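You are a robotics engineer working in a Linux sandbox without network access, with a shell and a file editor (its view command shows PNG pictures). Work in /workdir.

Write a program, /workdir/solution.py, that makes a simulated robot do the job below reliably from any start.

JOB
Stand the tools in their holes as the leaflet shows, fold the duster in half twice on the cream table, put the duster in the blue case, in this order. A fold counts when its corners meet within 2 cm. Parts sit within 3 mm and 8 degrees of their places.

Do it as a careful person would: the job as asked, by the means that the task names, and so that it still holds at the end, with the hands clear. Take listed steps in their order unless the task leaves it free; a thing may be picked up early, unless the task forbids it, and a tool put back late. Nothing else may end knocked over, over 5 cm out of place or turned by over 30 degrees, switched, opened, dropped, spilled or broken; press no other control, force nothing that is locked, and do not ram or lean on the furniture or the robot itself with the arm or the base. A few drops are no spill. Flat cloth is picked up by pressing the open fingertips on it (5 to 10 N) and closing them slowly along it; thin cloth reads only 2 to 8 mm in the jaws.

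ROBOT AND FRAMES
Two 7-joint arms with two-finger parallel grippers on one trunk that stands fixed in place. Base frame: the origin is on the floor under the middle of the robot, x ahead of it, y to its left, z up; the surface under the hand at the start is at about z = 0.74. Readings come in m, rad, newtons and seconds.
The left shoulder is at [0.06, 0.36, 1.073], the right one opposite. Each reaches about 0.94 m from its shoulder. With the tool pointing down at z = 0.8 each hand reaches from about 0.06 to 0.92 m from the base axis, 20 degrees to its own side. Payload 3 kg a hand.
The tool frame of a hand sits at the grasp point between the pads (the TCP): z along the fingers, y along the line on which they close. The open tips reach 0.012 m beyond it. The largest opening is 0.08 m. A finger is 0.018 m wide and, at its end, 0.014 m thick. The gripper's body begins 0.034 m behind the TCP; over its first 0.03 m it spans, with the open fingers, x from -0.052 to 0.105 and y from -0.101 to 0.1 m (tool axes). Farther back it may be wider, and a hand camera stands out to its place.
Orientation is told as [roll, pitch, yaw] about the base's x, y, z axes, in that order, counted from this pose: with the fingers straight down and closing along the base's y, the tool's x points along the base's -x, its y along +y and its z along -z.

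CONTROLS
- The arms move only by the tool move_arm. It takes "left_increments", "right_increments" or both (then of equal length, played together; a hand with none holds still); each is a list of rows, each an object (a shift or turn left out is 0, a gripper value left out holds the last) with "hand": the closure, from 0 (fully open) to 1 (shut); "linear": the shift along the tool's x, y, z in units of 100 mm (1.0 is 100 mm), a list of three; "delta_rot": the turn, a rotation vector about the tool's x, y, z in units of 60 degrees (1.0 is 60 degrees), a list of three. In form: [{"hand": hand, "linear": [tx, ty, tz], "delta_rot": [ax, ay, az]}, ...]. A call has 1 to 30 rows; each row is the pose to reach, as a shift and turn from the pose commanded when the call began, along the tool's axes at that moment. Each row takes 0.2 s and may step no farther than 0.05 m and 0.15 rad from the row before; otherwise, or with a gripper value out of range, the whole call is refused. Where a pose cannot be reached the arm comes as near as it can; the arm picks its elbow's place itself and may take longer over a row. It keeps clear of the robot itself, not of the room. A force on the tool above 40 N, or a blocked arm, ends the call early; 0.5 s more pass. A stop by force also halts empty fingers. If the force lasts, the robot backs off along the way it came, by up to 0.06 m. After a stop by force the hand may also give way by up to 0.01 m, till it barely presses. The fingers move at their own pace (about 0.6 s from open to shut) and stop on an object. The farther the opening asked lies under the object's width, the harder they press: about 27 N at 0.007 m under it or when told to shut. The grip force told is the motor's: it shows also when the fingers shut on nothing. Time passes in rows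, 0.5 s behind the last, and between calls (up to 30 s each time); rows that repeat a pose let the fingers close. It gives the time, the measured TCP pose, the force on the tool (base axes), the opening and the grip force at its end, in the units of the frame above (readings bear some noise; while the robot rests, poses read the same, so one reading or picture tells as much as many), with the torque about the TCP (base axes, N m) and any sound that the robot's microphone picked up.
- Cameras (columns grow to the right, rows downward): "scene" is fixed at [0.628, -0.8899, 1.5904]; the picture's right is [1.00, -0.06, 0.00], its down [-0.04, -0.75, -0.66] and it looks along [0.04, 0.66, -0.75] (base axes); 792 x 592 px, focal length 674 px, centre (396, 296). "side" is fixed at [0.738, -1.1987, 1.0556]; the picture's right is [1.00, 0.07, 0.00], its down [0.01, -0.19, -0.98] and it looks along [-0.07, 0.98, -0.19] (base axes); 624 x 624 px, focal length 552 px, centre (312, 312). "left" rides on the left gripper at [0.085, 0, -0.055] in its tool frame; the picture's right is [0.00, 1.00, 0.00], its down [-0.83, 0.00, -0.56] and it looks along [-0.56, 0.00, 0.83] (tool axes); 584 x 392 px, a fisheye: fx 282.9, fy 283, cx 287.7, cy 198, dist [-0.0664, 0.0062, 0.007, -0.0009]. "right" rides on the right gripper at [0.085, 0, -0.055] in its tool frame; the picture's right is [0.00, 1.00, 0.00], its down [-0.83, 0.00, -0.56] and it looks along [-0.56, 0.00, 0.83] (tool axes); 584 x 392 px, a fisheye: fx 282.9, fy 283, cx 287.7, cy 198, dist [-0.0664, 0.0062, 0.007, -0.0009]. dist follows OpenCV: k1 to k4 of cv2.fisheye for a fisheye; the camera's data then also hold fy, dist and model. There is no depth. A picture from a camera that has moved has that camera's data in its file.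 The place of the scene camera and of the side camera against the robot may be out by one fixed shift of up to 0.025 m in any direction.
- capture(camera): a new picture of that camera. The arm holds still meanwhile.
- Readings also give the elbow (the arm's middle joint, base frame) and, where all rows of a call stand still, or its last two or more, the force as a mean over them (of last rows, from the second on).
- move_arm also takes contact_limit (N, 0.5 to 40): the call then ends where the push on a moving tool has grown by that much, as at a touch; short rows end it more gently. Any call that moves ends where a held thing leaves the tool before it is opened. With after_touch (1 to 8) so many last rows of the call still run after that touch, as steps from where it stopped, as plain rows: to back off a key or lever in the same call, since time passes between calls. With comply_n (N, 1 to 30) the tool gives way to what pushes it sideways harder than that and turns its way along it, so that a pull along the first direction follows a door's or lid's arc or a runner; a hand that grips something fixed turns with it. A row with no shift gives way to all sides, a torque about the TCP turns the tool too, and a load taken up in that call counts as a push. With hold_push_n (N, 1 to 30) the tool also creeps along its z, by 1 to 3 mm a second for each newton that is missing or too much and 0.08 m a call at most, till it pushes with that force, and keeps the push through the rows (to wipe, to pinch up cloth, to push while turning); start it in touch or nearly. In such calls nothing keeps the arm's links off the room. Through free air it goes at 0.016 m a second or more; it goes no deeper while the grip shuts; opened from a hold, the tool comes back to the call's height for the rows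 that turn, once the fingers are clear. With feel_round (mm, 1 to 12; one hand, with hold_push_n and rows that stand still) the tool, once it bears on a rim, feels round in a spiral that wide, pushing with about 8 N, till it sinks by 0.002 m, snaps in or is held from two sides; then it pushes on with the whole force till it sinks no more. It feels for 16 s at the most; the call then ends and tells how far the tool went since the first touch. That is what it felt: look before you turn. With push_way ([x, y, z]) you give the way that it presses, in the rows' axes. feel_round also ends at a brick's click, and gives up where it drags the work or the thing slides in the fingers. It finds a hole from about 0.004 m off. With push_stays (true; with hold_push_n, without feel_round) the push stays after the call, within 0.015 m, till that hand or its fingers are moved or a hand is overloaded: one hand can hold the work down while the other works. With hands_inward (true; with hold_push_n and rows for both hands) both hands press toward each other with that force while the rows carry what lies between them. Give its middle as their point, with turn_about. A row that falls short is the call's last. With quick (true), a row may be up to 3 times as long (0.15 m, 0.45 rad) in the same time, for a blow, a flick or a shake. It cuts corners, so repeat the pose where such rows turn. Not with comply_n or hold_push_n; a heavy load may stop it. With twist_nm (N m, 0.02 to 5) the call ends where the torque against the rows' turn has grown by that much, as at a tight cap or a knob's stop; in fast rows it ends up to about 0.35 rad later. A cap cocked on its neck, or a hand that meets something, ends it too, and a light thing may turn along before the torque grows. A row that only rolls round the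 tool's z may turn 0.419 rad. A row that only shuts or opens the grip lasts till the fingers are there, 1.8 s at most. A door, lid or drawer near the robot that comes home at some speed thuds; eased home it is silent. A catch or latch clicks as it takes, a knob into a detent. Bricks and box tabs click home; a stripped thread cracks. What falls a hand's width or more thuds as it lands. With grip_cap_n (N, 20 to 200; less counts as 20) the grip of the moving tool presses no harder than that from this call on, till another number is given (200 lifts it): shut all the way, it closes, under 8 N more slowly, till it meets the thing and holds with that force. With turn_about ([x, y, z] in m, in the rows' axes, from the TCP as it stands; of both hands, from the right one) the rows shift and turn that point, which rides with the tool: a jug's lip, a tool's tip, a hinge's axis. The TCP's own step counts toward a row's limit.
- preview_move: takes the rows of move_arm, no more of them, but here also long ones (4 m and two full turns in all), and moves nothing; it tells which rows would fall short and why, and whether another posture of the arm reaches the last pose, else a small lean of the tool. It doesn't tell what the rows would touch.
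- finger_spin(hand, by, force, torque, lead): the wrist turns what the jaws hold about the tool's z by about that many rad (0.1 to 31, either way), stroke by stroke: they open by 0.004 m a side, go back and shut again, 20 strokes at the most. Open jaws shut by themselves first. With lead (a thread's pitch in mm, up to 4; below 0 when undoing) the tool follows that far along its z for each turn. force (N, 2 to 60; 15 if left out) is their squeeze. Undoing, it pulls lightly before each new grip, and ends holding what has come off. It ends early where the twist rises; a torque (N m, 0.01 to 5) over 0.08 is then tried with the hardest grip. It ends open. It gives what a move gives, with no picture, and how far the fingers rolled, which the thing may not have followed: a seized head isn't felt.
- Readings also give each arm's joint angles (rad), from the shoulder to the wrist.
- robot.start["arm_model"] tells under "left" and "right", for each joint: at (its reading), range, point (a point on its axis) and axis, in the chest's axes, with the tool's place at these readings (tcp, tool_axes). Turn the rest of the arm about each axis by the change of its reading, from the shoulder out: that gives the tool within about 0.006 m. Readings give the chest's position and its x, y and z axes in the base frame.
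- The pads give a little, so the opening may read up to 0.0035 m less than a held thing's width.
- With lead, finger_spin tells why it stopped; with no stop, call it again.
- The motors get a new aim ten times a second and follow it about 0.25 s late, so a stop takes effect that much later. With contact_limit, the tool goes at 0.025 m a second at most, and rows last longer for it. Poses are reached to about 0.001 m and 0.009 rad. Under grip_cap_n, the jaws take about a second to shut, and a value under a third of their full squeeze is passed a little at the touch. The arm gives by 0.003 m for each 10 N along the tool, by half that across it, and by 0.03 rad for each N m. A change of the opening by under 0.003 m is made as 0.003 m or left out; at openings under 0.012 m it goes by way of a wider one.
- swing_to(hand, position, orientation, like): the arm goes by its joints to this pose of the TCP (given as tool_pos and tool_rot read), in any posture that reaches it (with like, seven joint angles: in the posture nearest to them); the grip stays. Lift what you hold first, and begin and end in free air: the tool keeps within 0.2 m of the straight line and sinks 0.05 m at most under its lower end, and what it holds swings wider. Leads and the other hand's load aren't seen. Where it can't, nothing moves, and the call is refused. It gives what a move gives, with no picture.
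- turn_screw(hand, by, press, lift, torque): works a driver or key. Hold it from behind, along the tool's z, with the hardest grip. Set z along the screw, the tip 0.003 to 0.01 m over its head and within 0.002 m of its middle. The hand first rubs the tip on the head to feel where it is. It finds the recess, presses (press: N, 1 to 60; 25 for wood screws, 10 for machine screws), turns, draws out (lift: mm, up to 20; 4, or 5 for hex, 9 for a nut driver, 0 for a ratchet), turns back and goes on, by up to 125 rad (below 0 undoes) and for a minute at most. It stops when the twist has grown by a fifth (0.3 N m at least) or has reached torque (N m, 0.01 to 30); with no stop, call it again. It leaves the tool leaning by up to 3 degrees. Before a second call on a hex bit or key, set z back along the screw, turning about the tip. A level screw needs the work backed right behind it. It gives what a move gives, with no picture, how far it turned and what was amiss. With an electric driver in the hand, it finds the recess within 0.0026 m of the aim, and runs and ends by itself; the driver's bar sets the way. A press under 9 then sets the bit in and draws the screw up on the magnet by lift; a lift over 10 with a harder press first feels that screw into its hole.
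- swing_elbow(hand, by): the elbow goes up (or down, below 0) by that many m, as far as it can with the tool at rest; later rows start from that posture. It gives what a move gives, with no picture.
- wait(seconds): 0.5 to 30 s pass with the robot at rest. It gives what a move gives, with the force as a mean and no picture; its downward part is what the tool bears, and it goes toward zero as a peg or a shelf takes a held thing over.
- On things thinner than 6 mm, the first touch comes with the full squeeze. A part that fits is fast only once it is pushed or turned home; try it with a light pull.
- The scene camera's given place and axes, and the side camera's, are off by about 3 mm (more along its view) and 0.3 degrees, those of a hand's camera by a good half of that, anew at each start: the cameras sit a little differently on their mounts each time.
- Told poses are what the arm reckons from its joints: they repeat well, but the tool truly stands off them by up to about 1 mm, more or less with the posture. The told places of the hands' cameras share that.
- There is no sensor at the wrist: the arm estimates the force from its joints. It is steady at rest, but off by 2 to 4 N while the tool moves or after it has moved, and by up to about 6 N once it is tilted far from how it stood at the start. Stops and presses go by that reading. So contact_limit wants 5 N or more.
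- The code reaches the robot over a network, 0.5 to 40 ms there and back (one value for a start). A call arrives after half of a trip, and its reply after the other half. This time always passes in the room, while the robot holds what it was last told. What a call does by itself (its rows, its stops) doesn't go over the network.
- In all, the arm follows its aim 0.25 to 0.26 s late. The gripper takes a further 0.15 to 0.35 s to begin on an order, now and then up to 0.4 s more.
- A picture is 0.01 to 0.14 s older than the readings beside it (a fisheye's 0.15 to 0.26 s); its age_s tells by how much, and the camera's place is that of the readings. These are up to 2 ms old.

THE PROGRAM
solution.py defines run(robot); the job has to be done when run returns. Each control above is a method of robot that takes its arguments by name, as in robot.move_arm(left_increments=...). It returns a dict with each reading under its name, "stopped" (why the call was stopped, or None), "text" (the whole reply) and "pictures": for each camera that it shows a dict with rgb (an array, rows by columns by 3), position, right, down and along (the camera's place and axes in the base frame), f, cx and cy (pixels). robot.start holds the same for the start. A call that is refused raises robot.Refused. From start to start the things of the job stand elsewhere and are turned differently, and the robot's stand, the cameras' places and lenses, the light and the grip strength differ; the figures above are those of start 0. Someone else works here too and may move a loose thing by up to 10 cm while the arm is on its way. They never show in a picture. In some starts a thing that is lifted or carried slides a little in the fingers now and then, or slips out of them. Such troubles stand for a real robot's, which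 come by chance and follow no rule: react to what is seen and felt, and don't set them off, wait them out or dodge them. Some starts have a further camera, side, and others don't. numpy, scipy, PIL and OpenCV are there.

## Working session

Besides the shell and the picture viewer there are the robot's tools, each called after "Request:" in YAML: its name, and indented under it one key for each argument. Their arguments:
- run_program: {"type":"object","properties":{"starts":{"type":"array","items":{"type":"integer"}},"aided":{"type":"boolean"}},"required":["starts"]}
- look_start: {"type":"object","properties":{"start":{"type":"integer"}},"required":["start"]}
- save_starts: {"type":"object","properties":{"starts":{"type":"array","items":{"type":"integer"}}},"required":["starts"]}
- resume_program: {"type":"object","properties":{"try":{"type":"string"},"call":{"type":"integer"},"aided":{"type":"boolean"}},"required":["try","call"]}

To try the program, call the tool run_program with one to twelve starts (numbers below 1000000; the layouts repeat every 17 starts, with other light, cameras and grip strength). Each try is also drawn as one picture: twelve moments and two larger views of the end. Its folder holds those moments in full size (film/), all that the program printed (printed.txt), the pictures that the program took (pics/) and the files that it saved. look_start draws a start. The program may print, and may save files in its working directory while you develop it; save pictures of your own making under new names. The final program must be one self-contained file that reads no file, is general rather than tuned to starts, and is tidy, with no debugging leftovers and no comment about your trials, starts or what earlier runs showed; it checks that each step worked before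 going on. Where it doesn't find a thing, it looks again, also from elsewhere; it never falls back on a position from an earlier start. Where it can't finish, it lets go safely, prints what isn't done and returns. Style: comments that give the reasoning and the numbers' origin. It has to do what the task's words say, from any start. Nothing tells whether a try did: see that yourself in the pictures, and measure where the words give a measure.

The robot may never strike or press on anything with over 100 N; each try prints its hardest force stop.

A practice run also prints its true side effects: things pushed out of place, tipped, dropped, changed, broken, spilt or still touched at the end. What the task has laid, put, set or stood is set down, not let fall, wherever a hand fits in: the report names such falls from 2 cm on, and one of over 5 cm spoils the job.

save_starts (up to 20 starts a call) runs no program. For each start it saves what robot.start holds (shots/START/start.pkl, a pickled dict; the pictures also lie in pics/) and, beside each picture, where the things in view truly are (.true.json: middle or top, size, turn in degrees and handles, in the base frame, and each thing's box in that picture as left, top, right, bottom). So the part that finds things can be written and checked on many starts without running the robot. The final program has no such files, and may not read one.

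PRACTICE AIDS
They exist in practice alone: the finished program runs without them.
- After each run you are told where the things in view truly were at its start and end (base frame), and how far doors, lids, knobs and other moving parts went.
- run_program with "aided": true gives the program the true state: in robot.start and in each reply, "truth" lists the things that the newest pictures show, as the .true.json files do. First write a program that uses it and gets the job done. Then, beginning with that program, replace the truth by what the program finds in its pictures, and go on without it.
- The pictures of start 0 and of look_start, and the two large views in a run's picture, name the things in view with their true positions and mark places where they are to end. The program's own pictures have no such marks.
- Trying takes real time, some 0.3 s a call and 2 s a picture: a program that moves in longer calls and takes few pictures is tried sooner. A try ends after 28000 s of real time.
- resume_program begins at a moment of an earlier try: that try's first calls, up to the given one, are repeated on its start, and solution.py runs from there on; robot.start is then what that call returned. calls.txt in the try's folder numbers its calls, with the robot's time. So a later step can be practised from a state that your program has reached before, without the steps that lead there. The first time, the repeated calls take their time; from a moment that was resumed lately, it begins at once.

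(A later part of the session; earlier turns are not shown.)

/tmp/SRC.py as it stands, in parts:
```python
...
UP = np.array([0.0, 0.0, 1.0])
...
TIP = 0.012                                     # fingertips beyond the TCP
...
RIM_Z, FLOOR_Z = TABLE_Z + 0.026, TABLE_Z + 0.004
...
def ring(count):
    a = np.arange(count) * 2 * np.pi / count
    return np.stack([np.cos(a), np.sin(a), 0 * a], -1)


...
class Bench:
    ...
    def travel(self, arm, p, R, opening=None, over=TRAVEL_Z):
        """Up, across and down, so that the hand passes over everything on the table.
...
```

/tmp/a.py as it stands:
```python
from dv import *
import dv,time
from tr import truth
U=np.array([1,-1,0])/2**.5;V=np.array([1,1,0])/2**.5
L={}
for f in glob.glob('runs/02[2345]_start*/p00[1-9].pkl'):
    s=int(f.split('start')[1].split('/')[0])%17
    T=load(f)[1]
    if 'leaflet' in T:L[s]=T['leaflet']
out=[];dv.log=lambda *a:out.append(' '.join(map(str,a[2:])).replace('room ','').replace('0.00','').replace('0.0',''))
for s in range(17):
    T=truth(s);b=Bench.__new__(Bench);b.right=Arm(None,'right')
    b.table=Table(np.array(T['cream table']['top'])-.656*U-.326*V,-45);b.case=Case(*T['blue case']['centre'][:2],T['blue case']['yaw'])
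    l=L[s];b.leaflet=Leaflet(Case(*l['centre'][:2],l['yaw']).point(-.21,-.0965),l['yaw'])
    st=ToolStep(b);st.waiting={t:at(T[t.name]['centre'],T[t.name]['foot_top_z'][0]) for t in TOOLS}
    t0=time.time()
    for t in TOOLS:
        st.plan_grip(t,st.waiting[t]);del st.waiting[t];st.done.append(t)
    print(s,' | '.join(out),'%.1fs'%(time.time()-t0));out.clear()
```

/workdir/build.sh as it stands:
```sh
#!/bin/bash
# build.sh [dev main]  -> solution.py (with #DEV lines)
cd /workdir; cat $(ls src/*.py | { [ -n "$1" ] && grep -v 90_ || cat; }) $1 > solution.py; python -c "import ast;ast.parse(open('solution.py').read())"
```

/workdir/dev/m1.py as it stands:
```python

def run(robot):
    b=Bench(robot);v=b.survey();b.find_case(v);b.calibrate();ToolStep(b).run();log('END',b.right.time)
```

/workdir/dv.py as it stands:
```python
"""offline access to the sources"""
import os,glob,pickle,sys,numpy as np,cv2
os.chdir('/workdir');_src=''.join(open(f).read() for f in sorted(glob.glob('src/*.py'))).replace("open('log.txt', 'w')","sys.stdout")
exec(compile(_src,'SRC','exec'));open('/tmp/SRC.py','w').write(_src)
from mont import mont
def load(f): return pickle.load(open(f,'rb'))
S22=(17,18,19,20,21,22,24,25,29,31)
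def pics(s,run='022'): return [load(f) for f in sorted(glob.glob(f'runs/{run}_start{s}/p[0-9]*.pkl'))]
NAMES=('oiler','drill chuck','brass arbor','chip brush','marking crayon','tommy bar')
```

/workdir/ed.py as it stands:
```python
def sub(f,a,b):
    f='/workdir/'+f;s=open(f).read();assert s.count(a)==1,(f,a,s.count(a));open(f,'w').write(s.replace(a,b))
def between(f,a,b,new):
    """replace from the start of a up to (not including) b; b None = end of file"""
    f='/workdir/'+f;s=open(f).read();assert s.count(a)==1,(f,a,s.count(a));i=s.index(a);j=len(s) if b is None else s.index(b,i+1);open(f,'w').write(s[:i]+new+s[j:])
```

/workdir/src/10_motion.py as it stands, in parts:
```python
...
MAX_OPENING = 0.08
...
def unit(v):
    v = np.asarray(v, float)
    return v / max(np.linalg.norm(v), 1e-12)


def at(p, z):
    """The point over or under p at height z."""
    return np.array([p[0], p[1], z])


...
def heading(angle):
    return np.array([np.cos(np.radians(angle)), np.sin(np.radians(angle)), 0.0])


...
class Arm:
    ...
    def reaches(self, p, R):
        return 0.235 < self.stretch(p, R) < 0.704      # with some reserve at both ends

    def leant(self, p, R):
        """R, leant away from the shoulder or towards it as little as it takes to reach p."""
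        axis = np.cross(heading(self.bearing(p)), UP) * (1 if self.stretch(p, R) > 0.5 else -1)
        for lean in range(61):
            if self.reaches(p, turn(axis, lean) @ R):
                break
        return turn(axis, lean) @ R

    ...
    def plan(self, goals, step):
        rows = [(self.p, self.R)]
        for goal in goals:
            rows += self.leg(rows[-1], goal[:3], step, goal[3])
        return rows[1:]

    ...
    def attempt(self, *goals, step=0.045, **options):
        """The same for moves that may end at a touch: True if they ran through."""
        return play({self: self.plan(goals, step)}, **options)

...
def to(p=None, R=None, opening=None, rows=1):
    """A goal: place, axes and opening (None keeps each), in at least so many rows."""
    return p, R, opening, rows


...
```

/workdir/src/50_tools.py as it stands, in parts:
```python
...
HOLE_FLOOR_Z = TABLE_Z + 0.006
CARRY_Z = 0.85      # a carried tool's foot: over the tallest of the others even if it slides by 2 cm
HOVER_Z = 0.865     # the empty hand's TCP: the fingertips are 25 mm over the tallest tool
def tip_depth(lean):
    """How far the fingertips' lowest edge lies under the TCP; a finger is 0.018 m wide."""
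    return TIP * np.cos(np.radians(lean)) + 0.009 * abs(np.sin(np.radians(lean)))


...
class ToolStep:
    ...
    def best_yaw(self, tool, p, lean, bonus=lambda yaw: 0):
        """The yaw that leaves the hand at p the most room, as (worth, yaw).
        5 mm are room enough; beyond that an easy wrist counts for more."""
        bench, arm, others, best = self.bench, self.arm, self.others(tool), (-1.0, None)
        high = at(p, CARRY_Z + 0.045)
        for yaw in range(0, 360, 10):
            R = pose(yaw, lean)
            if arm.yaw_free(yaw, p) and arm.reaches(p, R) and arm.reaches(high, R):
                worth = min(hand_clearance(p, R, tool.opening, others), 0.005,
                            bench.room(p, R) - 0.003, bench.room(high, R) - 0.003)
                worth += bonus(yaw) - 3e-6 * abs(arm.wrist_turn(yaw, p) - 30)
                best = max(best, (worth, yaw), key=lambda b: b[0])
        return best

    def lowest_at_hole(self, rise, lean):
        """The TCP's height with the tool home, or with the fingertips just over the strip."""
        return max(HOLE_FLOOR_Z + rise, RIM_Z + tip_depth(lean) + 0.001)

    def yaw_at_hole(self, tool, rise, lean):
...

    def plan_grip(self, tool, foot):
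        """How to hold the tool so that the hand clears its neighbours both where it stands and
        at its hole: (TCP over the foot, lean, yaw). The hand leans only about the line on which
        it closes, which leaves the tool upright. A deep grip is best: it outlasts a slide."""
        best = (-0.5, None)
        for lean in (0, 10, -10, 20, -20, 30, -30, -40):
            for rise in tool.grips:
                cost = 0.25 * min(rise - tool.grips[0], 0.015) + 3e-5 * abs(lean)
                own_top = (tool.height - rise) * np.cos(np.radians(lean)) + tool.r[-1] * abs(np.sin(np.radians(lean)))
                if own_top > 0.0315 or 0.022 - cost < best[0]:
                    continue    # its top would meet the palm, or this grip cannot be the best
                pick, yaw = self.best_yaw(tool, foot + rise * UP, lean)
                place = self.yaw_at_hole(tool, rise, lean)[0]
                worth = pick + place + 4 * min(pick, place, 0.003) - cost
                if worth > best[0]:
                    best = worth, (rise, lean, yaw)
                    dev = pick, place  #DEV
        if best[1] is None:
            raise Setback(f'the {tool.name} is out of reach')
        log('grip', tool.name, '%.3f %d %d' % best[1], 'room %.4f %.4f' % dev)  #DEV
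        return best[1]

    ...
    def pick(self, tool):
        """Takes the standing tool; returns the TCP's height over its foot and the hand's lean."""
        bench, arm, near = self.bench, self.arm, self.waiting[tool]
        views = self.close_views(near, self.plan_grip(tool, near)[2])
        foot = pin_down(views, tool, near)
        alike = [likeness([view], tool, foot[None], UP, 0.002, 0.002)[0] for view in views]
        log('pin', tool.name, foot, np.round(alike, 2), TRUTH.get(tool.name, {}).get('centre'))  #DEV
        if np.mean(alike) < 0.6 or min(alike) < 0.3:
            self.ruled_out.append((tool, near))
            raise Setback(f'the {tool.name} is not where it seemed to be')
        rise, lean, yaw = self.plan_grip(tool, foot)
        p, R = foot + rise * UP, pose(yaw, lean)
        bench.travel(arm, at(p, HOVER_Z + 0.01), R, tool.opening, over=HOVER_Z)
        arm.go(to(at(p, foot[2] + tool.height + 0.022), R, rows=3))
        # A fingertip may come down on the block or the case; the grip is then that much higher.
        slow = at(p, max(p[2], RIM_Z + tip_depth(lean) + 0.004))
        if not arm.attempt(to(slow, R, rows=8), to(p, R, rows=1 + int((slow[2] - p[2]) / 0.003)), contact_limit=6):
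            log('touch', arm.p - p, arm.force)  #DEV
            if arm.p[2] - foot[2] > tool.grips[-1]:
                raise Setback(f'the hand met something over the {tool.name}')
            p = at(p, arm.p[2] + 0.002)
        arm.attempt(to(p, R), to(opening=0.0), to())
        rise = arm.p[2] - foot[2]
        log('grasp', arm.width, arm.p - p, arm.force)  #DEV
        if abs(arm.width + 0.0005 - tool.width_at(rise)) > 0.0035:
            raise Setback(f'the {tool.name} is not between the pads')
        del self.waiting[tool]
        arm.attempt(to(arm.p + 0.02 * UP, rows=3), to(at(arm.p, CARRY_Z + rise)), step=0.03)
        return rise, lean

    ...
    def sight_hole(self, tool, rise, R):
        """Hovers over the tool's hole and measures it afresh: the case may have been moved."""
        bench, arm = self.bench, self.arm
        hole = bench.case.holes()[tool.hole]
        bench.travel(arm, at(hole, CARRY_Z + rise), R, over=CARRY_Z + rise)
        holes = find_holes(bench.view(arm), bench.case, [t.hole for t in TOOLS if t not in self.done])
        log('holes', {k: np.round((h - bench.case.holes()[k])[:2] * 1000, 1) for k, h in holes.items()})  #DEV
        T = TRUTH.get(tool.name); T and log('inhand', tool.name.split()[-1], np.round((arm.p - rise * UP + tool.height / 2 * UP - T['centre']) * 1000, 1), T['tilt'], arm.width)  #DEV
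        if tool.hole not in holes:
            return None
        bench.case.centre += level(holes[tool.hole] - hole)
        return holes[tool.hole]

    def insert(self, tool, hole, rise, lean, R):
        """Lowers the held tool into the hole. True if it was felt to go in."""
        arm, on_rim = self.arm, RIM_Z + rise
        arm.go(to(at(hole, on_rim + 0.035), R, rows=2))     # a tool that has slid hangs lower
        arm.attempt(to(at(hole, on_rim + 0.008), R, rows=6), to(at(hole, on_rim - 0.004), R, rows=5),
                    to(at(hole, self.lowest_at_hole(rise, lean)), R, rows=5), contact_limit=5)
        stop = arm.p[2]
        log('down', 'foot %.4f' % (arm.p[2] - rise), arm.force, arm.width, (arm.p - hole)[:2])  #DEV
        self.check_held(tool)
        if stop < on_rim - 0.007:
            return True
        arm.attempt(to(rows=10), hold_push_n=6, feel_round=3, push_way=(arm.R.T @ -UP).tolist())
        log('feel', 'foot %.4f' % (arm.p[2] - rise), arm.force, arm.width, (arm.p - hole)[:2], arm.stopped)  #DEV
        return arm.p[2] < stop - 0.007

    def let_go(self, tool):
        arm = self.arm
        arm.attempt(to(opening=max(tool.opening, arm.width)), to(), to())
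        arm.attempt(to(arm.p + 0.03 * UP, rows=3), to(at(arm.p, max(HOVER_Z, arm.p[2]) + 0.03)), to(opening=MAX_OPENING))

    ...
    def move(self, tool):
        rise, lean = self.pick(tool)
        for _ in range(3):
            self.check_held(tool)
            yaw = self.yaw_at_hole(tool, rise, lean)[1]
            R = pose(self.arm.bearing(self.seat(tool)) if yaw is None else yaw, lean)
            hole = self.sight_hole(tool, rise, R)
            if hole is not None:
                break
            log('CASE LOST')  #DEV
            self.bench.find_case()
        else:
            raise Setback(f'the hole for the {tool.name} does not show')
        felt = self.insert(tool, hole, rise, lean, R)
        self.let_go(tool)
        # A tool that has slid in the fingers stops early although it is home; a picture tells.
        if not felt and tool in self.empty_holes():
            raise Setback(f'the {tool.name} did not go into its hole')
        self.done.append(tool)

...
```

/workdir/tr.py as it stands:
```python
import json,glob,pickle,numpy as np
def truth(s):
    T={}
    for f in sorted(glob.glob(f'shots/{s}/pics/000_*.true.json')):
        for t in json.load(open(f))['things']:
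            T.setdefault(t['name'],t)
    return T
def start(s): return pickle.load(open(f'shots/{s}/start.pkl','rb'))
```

View /workdir/v/a.png

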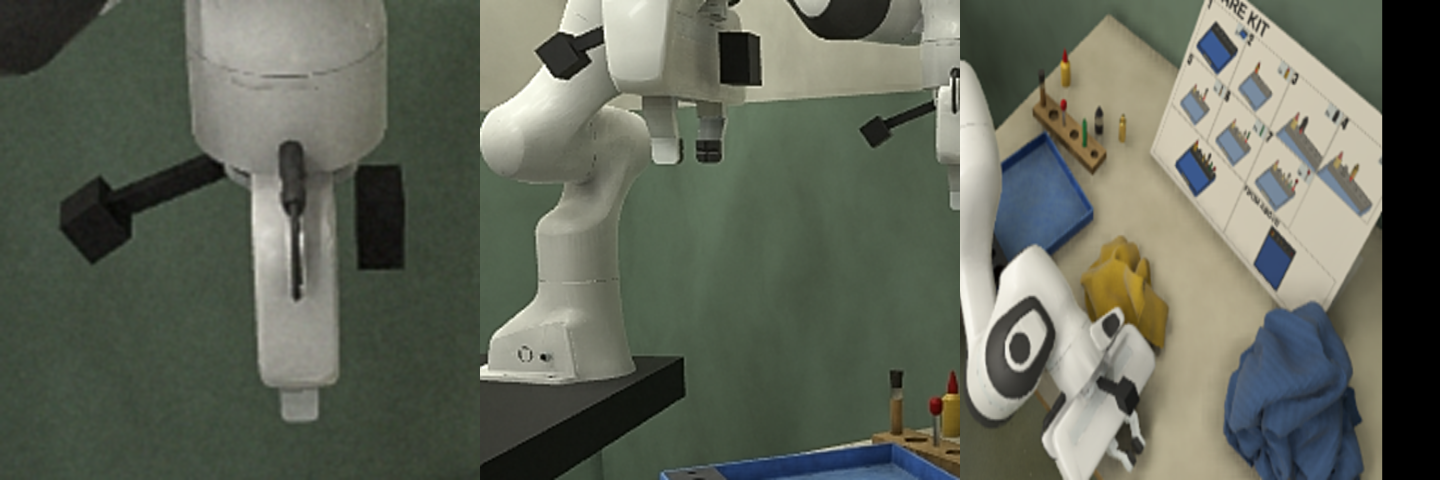

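```bash
cd /workdir; python - <<'E'
from ed import *
between('src/40_bench.py','# Points on the hand','\n\nclass Bench','''# The box that the task gives for the hand is mostly air. Its parts as pictures show them, in
# the tool frame, as (lowest x, highest x, half width, z at which each begins): the palm, its
# thicker back, a small box behind it and the camera.
HAND_PARTS = ((-0.025, 0.025, 0.101, -0.034), (-0.034, 0.034, 0.101, -0.058),
              (-0.054, 0.0, 0.035, -0.04), (0.0, 0.104, 0.02, -0.036))
HULL = np.vstack([[(x, y, z) for *xs, half, front in HAND_PARTS for x in np.linspace(*xs, 3)
                   for y in np.linspace(-half, half, 7) for z in (front, -0.07, -0.10)],
                  *(0.06 * ring(12) - back * UP for back in (0.15, 0.2, 0.25))])     # the wrist
''')
between('src/50_tools.py','    The box that the task gives','    if not standing','    The fingers spread outwards towards the palm."""\n')
between('src/50_tools.py','    return min(np.max([abs(x - middle)','\n\nclass ToolStep','''    return min(np.max([low - x - radius, x - high - radius, abs(y) - half - radius, z - front - rim], axis=0).min()
               for low, high, half, front in (*HAND_PARTS, (-0.011, 0.011, outer, TIP)))
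''')
E
python - < /tmp/a.py
```

```text
0 45 0 80 50 50 | 27 20 190 46 48 | 27 0 50 50 48 | 51 0 60 50 48 | 40 20 50 50 47 | 35 20 60 50 47 0.5s
1 45 0 60 50 50 | 27 10 210 45 50 | 27 0 10 48 50 | 51 0 70 50 50 | 40 20 60 50 50 | 35 20 60 50 50 0.4s
2 45 -10 50 49 50 | 27 -20 340 48 30 | 27 10 70 50 45 | 51 0 60 50 45 | 45 -20 50 50 30 | 35 -20 60 50 30 1.0s
3 45 0 50 50 50 | 27 30 330 47 46 | 27 0 70 50 46 | 51 0 70 50 47 | 40 20 50 50 45 | 35 20 60 50 46 0.7s
4 45 10 160 47 50 | 27 20 200 46 48 | 27 20 110 48 48 | 51 0 70 50 48 | 40 20 70 50 47 | 35 20 350 48 48 0.7s
5 45 20 70 50 50 | 45 0 100 49 49 | 35 0 330 40 48 | 51 0 80 50 49 | 40 20 60 50 48 | 35 20 320 47 48 1.0s
6 45 20 70 50 47 | 27 10 50 50 43 | 27 10 60 50 45 | 51 0 70 50 46 | 40 20 60 50 37 | 35 20 60 50 44 0.6s
7 45 0 60 50 50 | 27 10 70 50 50 | 27 0 130 48 50 | 51 0 70 50 50 | 40 20 60 50 50 | 35 20 60 50 50 0.4s
8 45 0 70 50 50 | 27 10 60 50 48 | 27 -10 290 36 48 | 51 -30 70 50 48 | 56 -10 60 50 27 | 58 -20 60 50 -06 0.9s
9 45 0 70 50 50 | 45 20 330 34 48 | 27 -10 50 50 46 | 51 0 70 50 49 | 40 20 60 50 48 | 35 20 100 49 47 0.8s
10 45 10 110 49 50 | 45 0 60 50 48 | 27 10 220 44 48 | 51 0 70 50 48 | 40 20 50 50 47 | 35 20 60 50 47 0.8s
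11 45 10 90 50 50 | 45 0 100 49 49 | 40 0 0 48 48 | 51 0 80 50 49 | 40 20 70 50 48 | 35 20 330 47 48 1.0s
12 45 0 60 50 50 | 27 10 70 50 46 | 27 30 60 50 46 | 51 0 70 50 46 | 40 20 50 50 46 | 35 20 60 50 46 0.6s
13 45 0 110 49 50 | 27 20 100 46 50 | 27 0 70 50 50 | 51 0 70 50 50 | 40 20 60 50 50 | 35 20 60 50 49 0.5s
14 45 0 80 50 50 | 45 0 60 50 49 | 27 0 70 50 48 | 51 0 70 50 49 | 40 20 100 49 48 | 35 20 150 47 48 0.7s
15 45 10 60 50 48 | 27 20 60 50 46 | 27 10 50 50 46 | 51 0 70 50 46 | 40 20 60 50 45 | 35 20 60 50 45 0.6s
16 45 0 60 50 50 | 27 10 180 47 50 | 27 0 70 50 50 | 51 0 70 50 50 | 40 20 60 50 50 | 35 20 60 50 50 0.4s
```

```bash
cd /workdir; python - <<'E'
from ed import *
f='src/50_tools.py'
sub('src/10_motion.py','0.235 < self','0.23 < self')
sub(f,'arm.reaches(p, R) and arm.reaches(high, R):','arm.reaches(p, R) and arm.reaches(p + 0.05 * UP, R):')
between(f,'    def lowest_at_hole(','    def plan_grip(','''    def plan_release(self, tool, rise, lean):
        """(worth, yaw, TCP's height) at the hole. The tool goes home, or as far as the fingertips
        allow; where the hand is cramped it is let go 10 mm deep and sinks the other 10 itself."""
        seat = self.seat(tool)

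        def hole_in_sight(yaw):
            """The camera, behind the hand, should not have a seated tool before the hole."""
            return -0.0015 * any(unit(seat - self.seat(t)) @ heading(yaw) > 0.75 for t in self.done)

        plans = []
        for foot_z, cost in ((HOLE_FLOOR_Z, 0.0), (RIM_Z - 0.010, 0.001)):
            z = max(foot_z + rise, RIM_Z + tip_depth(lean) + 0.001)
            worth, yaw = self.best_yaw(tool, at(seat, z), lean, hole_in_sight)
            plans.append((worth - cost, yaw, z))
            if worth > 0.004:
                break
        return max(plans, key=lambda plan: plan[0])

''')
sub(f,'0.25 * min(rise - tool.grips[0], 0.015)','0.25 * (rise - tool.grips[0])')
sub(f,'place = self.yaw_at_hole(tool, rise, lean)[0]','place = self.plan_release(tool, rise, lean)[0]')
sub(f,'def insert(self, tool, hole, rise, lean, R):','def insert(self, tool, hole, rise, R, lowest):')
sub(f,'to(at(hole, self.lowest_at_hole(rise, lean)), R, rows=5)','to(at(hole, lowest), R, rows=5)')
sub(f,'yaw = self.yaw_at_hole(tool, rise, lean)[1]','_, yaw, lowest = self.plan_release(tool, rise, lean)')
sub(f,'self.insert(tool, hole, rise, lean, R)','self.insert(tool, hole, rise, R, lowest)')
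sub(f,'bench.travel(arm, at(hole, CARRY_Z + rise), R, over=CARRY_Z + rise)','over = at(hole, CARRY_Z + rise)\n        bench.travel(arm, over, arm.leant(over, R), over=over[2])')
sub(f,"arm.attempt(to(arm.p + 0.02 * UP, rows=3), to(at(arm.p, CARRY_Z + rise)), step=0.03)","up = at(arm.p, CARRY_Z + rise)\n        arm.attempt(to(arm.p + 0.02 * UP, rows=3), to(arm.p + 0.05 * UP), to(up, arm.leant(up, R)), step=0.03)")
sub(f,"bench.travel(arm, at(p, HOVER_Z + 0.01), R, tool.opening, over=HOVER_Z)","bench.travel(arm, at(p, HOVER_Z + 0.01), arm.leant(at(p, HOVER_Z + 0.01), R), tool.opening, over=HOVER_Z)")
sub(f,"""        arm.attempt(to(arm.p + 0.03 * UP, rows=3), to(at(arm.p, max(HOVER_Z, arm.p[2]) + 0.03)), to(opening=MAX_OPENING))""","""        up = at(arm.p, max(HOVER_Z + 0.01, arm.p[2] + 0.05))
        arm.attempt(to(arm.p + 0.045 * UP, rows=3), to(up, arm.leant(up, arm.R)), to(opening=MAX_OPENING))""")
E
python - < /tmp/a.py | grep -E "^(5|8|9|10|11|14|6) "; ./build.sh dev/m1.py
```

```text
5 45 20 70 50 50 | 40 10 340 45 49 | 35 0 330 40 48 | 51 0 80 50 49 | 40 20 60 50 48 | 35 20 320 47 48 1.1s
6 45 20 70 50 47 | 27 10 50 50 43 | 27 10 60 50 45 | 51 0 70 50 46 | 40 10 60 50 35 | 35 20 60 50 44 0.7s
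8 45 0 70 50 50 | 27 10 60 50 48 | 27 20 60 50 47 | 51 -30 70 50 48 | 50 -10 60 50 34 | 58 -20 60 50 38 0.9s
9 45 0 70 50 50 | 45 20 330 34 48 | 27 -10 50 50 46 | 51 0 70 50 49 | 40 20 60 50 48 | 35 20 100 49 47 0.9s
10 45 10 110 49 50 | 27 -20 40 43 33 | 27 10 220 44 48 | 51 0 70 50 48 | 40 20 50 50 47 | 35 20 60 50 47 0.9s
11 45 10 90 50 50 | 40 10 340 45 49 | 40 0 0 48 48 | 51 0 80 50 49 | 40 20 70 50 48 | 35 20 330 47 48 1.1s
14 45 0 80 50 50 | 35 0 220 45 39 | 27 0 70 50 48 | 51 0 70 50 49 | 40 20 100 49 48 | 35 20 150 47 48 0.7s
```

```bash
cd /workdir; ls; wc -l src/*; cat build.sh; cat dev/m1.py
```

```text
build.sh
dev
dv.py
ed.py
geo.py
ik.py
lay.py
looks.py
mont.py
pics
pv.py
runs
shots
show.sh
snaps.py
solution.py
src
start0
tr.py
v
zoom.py
  247 src/10_motion.py
  110 src/20_view.py
  104 src/25_table.py
  253 src/30_things.py
  121 src/40_bench.py
  241 src/50_tools.py
 1076 total
#!/bin/bash
# build.sh [dev main]  -> solution.py (with #DEV lines)
cd /workdir; cat $(ls src/*.py | { [ -n "$1" ] && grep -v 90_ || cat; }) $1 > solution.py; python -c "import ast;ast.parse(open('solution.py').read())"

def run(robot):
    b=Bench(robot);v=b.survey();b.find_case(v);b.calibrate();ToolStep(b).run();log('END',b.right.time)
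```

```bash
cd /workdir; cat src/10_motion.py src/20_view.py
```

```text
import pickle  #DEV
import cv2
import numpy as np
from scipy import ndimage, optimize
from scipy.spatial.transform import Rotation

_log = open('log.txt', 'w')  #DEV
np.set_printoptions(precision=4, suppress=True, linewidth=200)  #DEV
def log(*a): _log.write(' '.join(str(x) for x in a) + '\n'); _log.flush()  #DEV

# ----------------------------------------------------------------------------
# Geometry. Lengths are in m, angles in degrees, points in the base frame.
# ----------------------------------------------------------------------------

UP = np.array([0.0, 0.0, 1.0])
TABLE_Z = 0.74                                  # from the task
TOOL_DOWN = np.diag([-1.0, 1.0, -1.0])          # the tool's axes at [0, 0, 0]
SHOULDER = {'left': np.array([0.06, 0.36, 1.073]),
            'right': np.array([0.06, -0.36, 1.073])}
HAND_CAMERA = np.array([0.085, 0.0, -0.055])    # in the tool frame
MAX_OPENING = 0.08
TIP = 0.012                                     # fingertips beyond the TCP


class Setback(Exception):
    """A step did not work; the caller looks again and repeats it."""


def unit(v):
    v = np.asarray(v, float)
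    return v / max(np.linalg.norm(v), 1e-12)


def at(p, z):
    """The point over or under p at height z."""
    return np.array([p[0], p[1], z])


def level(v):
    return at(v, 0.0)


def span(a, b):
    """Distance seen from above."""
    return float(np.hypot(a[0] - b[0], a[1] - b[1]))


def heading(angle):
    return np.array([np.cos(np.radians(angle)), np.sin(np.radians(angle)), 0.0])


def azimuth(v):
    return float(np.degrees(np.arctan2(v[1], v[0])))


def wrap(angle, about=0.0, period=360.0):
    return (angle - about + period / 2) % period - period / 2 + about


def turn(axis, angle):
    return Rotation.from_rotvec(np.asarray(axis, float) * np.radians(angle)).as_matrix()


def angle_between(A, B):
    return float(np.degrees(Rotation.from_matrix(A.T @ B).magnitude()))


def pose(yaw, lean=0.0, towards=None):
    """Fingers down with the camera looking towards yaw, then leant so that the
    fingers point towards that azimuth (by default the way the camera looks)."""
    axis = np.cross(heading(yaw if towards is None else towards), UP)
    return turn(axis, lean) @ turn(UP, yaw) @ TOOL_DOWN


def split(R):
    """The inverse of pose: the lean as a rotation vector in degrees, and the yaw."""
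    axis = np.cross(-UP, R[:, 2])
    lean = np.degrees(np.arctan2(np.linalg.norm(axis), -R[2, 2]))
    upright = turn(unit(axis), -lean) @ R
    return unit(axis) * lean, azimuth(-upright[:, 0])


# ----------------------------------------------------------------------------
# Moving the arms
# ----------------------------------------------------------------------------

class Arm:
    """One arm. Moves are planned from the measured pose, so that what a stop or
    a push has left between the commanded and the true pose does not add up."""

    def __init__(self, robot, side):
        self.robot, self.side, self.shoulder = robot, side, SHOULDER[side]
        self.other = None

    def read(self, reply):
        side = self.side
        self.p = np.array(reply[side + '_tool_pos'])
        self.R = Rotation.from_euler('xyz', reply[side + '_tool_rot']).as_matrix() @ TOOL_DOWN
        self.width = reply[side + '_width']
        self.force = np.array(reply[side + '_ft_force'])
        self.joints = np.array(reply[side + '_joint angles'])
        self.stopped = reply['stopped']
        self.text = reply['text']
        self.time = reply['time']  #DEV

    def note(self, reply):
        self.read(reply)
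        self.other.read(reply)

    def bearing(self, p):
        return azimuth(np.asarray(p) - self.shoulder)

    def wrist_turn(self, yaw, p):
        """The yaw against the arm's own direction. By arm_model the last joint
        allows -119 to 209 degrees of it; the angle is wrapped in the gap."""
        return wrap(yaw - self.bearing(p), 45.0)

    def yaw_free(self, yaw, p):
        return -100.0 <= self.wrist_turn(yaw, p) <= 190.0

    def stretch(self, p, R):
        """The wrist's distance from the shoulder. By arm_model the wrist lies 0.207 m
        behind the TCP and 0.088 m beside it, and the elbow allows 0.212 to 0.719 m."""
        d = np.asarray(p) - 0.207 * R[:, 2] - self.shoulder
        along = d @ R[:, 2]
        return np.hypot(along, np.linalg.norm(d - along * R[:, 2]) - 0.088)

    def reaches(self, p, R):
        return 0.23 < self.stretch(p, R) < 0.704      # with some reserve at both ends

    def leant(self, p, R):
        """R, leant away from the shoulder or towards it as little as it takes to reach p."""
        axis = np.cross(heading(self.bearing(p)), UP) * (1 if self.stretch(p, R) > 0.5 else -1)
        for lean in range(61):
            if self.reaches(p, turn(axis, lean) @ R):
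                break
        return turn(axis, lean) @ R

    def leg(self, start, goal, step, count=1):
        """Rows (place, axes, opening) from one pose to the next. Lean and yaw are
        blended apart, so the wrist never turns through the gap in its range."""
        (p0, R0), (p1, R1, opening) = start[:2], goal
        p1 = p0 if p1 is None else np.asarray(p1, float)
        R1 = R0 if R1 is None else R1
        (lean0, yaw0), (lean1, yaw1) = split(R0), split(R1)
        spin = wrap(yaw1 - yaw0)
        if abs(spin) > 20:
            spin = (self.wrist_turn(yaw1, p1) - self.wrist_turn(yaw0, p0)
                    + wrap(self.bearing(p1) - self.bearing(p0)))
        # A row may turn by 8.6 degrees and shift by 0.05 m at most.
        count = max(count, int(np.ceil(np.linalg.norm(p1 - p0) / step)),
                    int(np.ceil((abs(spin) + np.linalg.norm(lean1 - lean0)) / 8.0)))
        rows = []
        for s in np.arange(1, count + 1) / count:
            lean = Rotation.from_rotvec(lean0 + s * (lean1 - lean0), degrees=True).as_matrix()
            rows.append((p0 + s * (p1 - p0), lean @ pose(yaw0 + s * spin), opening))
        return rows

    def plan(self, goals, step):
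        rows = [(self.p, self.R)]
        for goal in goals:
            rows += self.leg(rows[-1], goal[:3], step, goal[3])
        return rows[1:]

    def increments(self, rows, start):
        p0, R0 = start[:2]
        out = []
        for p, R, opening in rows:
            row = {'linear': (R0.T @ (p - p0) / 0.1).tolist(),
                   'delta_rot': (Rotation.from_matrix(R0.T @ R).as_rotvec(degrees=True) / 60).tolist()}
            if opening is not None:
                row['hand'] = float(np.clip(1 - opening / MAX_OPENING, 0, 1))
            out.append(row)
        return out

    def go(self, *goals, step=0.045, **options):
        """Through the goals in turn (see to); a Setback unless the last is reached."""
        if not play({self: self.plan(goals, step)}, **options):
            raise Setback(f'the {self.side} arm did not get where it should')

    def attempt(self, *goals, step=0.045, **options):
        """The same for moves that may end at a touch: True if they ran through."""
        return play({self: self.plan(goals, step)}, **options)

    def swing(self, p, R):
        """By the joints, into the plain posture with the elbow up."""
        like = [np.radians(self.bearing(p)), 0.3, 0, 2.2, 0, 0.7, -np.radians(self.wrist_turn(split(R)[1], p))]
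        angles = Rotation.from_matrix(R @ TOOL_DOWN).as_euler('xyz')
        try:
            self.note(self.robot.swing_to(hand=self.side, position=[float(x) for x in p],
                                          orientation=[float(x) for x in angles],
                                          like=[float(x) for x in like]))
        except self.robot.Refused as refusal:
            raise Setback(f'the {self.side} arm cannot swing: {refusal}')
        log(f'[{self.time:.0f}] swing', self.side, self.p, self.joints, self.stopped)  #DEV

    def picture(self):
        """A hand camera's picture is up to 0.26 s old, so the arm settles first."""
        self.note(self.robot.wait(seconds=0.5))
        reply = self.robot.capture(camera=self.side)
        dev_note(self, reply)  #DEV
        return reply['pictures'][self.side]


def to(p=None, R=None, opening=None, rows=1):
    """A goal: place, axes and opening (None keeps each), in at least so many rows."""
    return p, R, opening, rows


def play(plans, **options):
    """Sends rows of one or both arms, 30 to a call. True if all were reached."""
    arms = list(plans)
    count = len(plans[arms[0]])
    starts = {arm: (arm.p, arm.R) for arm in arms}
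    for first in range(0, count, 30):
        parts = {arm: plans[arm][first:first + 30] for arm in arms}
        rows = {arm.side + '_increments': arm.increments(parts[arm], starts[arm]) for arm in arms}
        try:
            arms[0].note(arms[0].robot.move_arm(**rows, **options))
        except arms[0].robot.Refused as refusal:
            raise Setback(f'a move was refused: {refusal}')
        starts = {arm: parts[arm][-1] for arm in arms}
        for arm in arms:
            off = np.linalg.norm(arm.p - starts[arm][0])
            short = off > 0.012 or angle_between(arm.R, starts[arm][1]) > 6
            if (short and not options) or (arm.stopped and 'contact_limit' not in options): log(f'[{arm.time:.0f}] !', arm.side, 'p', arm.p, 'off', arm.p - starts[arm][0], 'ang %.1f' % angle_between(arm.R, starts[arm][1]), 'q', arm.joints, 'F', arm.force, arm.text[:260] if not arm.stopped else arm.stopped[:160])  #DEV
            if arm.stopped or (short and 'hold_push_n' not in options):
                return False
    return True


def together(goals, step=0.045, **options):
    """Both arms through their goals, leg by leg in step. True if all were reached."""
    plans = {arm: [(arm.p, arm.R)] for arm in goals}
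    for legs in zip(*goals.values()):
        legs = dict(zip(goals, legs))
        count = max(len(arm.leg(plans[arm][-1], g[:3], step, g[3])) for arm, g in legs.items())
        for arm, g in legs.items():
            plans[arm] += arm.leg(plans[arm][-1], g[:3], step, count)
    return play({arm: rows[1:] for arm, rows in plans.items()}, **options)


TRUTH = {}  #DEV
def dev_note(arm, reply):  #DEV
    T = {t['name']: t for t in reply.get('truth', [])}; TRUTH.update(T)  #DEV
    dev_note.n = getattr(dev_note, 'n', 0) + 1  #DEV
    pickle.dump((reply['pictures'][arm.side], T, arm.p, arm.R), open('p%03d.pkl' % dev_note.n, 'wb'))  #DEV


# ----------------------------------------------------------------------------
# Pictures
# ----------------------------------------------------------------------------

# Colours as measured in hand-camera pictures: ln(red/green) and ln(blue/green)
# against the table's, which cancels cast and shading, and ln(brightness) against
# the table's. Each is (lowest, highest, softness of these bounds).
ANY = (-9, 9, 1)
COLOURS = {
    'table': ((-0.03, 0.04, 0.02), (-0.07, 0.06, 0.03), (-0.7, 9, 0.1)),
    'paper': ((-0.03, 0.0, 0.015), (0.065, 0.11, 0.015), (-0.35, 9, 0.1)),
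    'yellow': ((0.06, 0.32, 0.04), (-3, -0.56, 0.07), ANY),
    'brass': ((0.07, 0.27, 0.04), (-0.85, -0.44, 0.06), (-1.1, 9, 0.2)),
    'wood': ((0.19, 0.32, 0.03), (-0.6, -0.33, 0.05), ANY),
    'block': ((0.11, 0.2, 0.02), (-0.36, -0.2, 0.04), (-0.9, 9, 0.2)),
    'steel': ((-0.03, 0.16, 0.04), (-0.3, 0.03, 0.06), (-1.0, 9, 0.2)),
    'dark': ((-0.06, 0.08, 0.04), (-0.08, 0.16, 0.06), (-2.2, -1.1, 0.15)),
    'red': ((0.7, 9, 0.15), (-0.6, 0.5, 0.1), ANY),
    'green': ((-9, -0.55, 0.12), (-1.2, -0.25, 0.1), ANY),
    'blue': ((-1.2, -0.2, 0.04), (0.33, 9, 0.05), ANY),
    'foam': ((-0.13, 0.02, 0.03), (0.08, 0.26, 0.04), (-9, -0.6, 0.12)),
}


class View:
    """A picture of a hand's camera (a fisheye), with the camera's place."""

    def __init__(self, picture, opening=MAX_OPENING, mount=np.zeros(6), tint=None):
        self.picture = picture
        self.rgb = picture['rgb'].astype(np.float32)
        self.correct(mount)
        self.clear = self._clear_of_hand(opening)
        smooth = cv2.GaussianBlur(self.rgb, (0, 0), 0.7) + 4    # the 4 tames grain in the dark
        self.ln = np.log(smooth)
        ratio, brightness = self.ln[..., [0, 2]] - self.ln[..., [1]], smooth.mean(-1)
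        clear = self.clear > 0
        if tint is None:    # in a view from high up most of what is bright is the table
            tint = np.median(ratio[clear & (brightness > 0.7 * np.percentile(brightness[clear], 95))], 0)
        self.tint, ratio = tint, ratio - tint
        # The exposure changes from picture to picture; the table is the yardstick.
        table = clear & (abs(ratio[..., 0]) < 0.04) & (abs(ratio[..., 1]) < 0.08)
        white = np.percentile(brightness[table], 80) if table.sum() > 1500 else 0
        white = max(white, np.percentile(brightness[clear], 80))
        self.features = ratio[..., 0], ratio[..., 1], np.log(brightness / white)
        self._maps = {}

    def _clear_of_hand(self, opening):
        """1 where neither the fingers, the palm nor the lens's black rim show."""
        rows, columns = self.rgb.shape[:2]
        ray = self.ray(np.dstack(np.meshgrid(np.arange(columns), np.arange(rows)))) @ self.axes
        tilt = np.radians(34)   # the camera looks this far from the tool's z towards the fingers
        inward = ray[..., 1] * np.cos(tilt) + ray[..., 2] * np.sin(tilt)
        ahead = ray[..., 2] * np.cos(tilt) - ray[..., 1] * np.sin(tilt)
        hidden = ray[..., 2] < np.cos(np.radians(60))
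        for face in (0.011, 0.0, -0.011):
            length = (HAND_CAMERA[0] - face) / np.maximum(inward, 1e-6)
            out, z = abs(length * ray[..., 0]) - opening / 2, HAND_CAMERA[2] + length * ahead
            hidden |= (z < TIP + 0.003) & (out > -0.004) & (out < 0.02 + 0.7 * (TIP - z))
        return (~hidden & (z > -0.023)).astype(np.float32)

    def colour(self, name):
        """Per pixel, from 0 to 1, how well it fits one of COLOURS."""
        if name not in self._maps:
            beyond = sum((np.maximum(np.maximum(low - f, f - high), 0) / soft) ** 2
                         for f, (low, high, soft) in zip(self.features, COLOURS[name]))
            self._maps[name] = (np.exp(-beyond / 2) * self.clear).astype(np.float32)
        return self._maps[name]

    def correct(self, mount):
        """Applies the mount's error: a shift (m) and a turn (rad) in the camera's axes."""
        axes = np.array([self.picture[k] for k in ('right', 'down', 'along')], float).T
        self.position = np.asarray(self.picture['position'], float) + axes @ mount[:3]
        self.axes = axes @ Rotation.from_rotvec(mount[3:]).as_matrix()

    def _bend(self, angle):
        k, a2 = self.picture['dist'], angle * angle
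        return angle * (1 + a2 * (k[0] + a2 * (k[1] + a2 * (k[2] + a2 * k[3]))))

    def pixel(self, points):
        c = self.picture
        d = (np.asarray(points, float) - self.position) @ self.axes
        r = np.hypot(d[..., 0], d[..., 1]) + 1e-12
        scale = self._bend(np.minimum(np.arctan2(r, d[..., 2]), 1.4)) / r
        return np.stack([c['cx'] + c['f'] * scale * d[..., 0],
                         c['cy'] + c['fy'] * scale * d[..., 1]], -1)

    def ray(self, pixels):
        c = self.picture
        xy = (np.asarray(pixels, float) - [c['cx'], c['cy']]) / [c['f'], c['fy']]
        r = np.linalg.norm(xy, axis=-1, keepdims=True) + 1e-12
        table = np.linspace(0, 1.4, 200)
        angle = np.interp(r, self._bend(table), table)
        return np.concatenate([xy / r * np.sin(angle), np.cos(angle)], -1) @ self.axes.T

    def on_plane(self, pixels, z):
        ray = self.ray(pixels)
        return self.position + ray * ((z - self.position[2]) / ray[..., 2])[..., None]

    def sample(self, image, pixels):
        """Bilinear values of an image of the picture's size, 0 outside it."""
        flat = np.asarray(pixels, np.float32).reshape(-1, 2)
        rows = np.resize(flat, (-(-len(flat) // 1024), 1024, 2))    # remap limits a side's length
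        values = cv2.remap(image, rows, None, cv2.INTER_LINEAR)
        return values.reshape(-1, *image.shape[2:])[:len(flat)].reshape(
            np.shape(pixels)[:-1] + image.shape[2:])

    def read(self, image, points):
        return self.sample(image, self.pixel(points))
```

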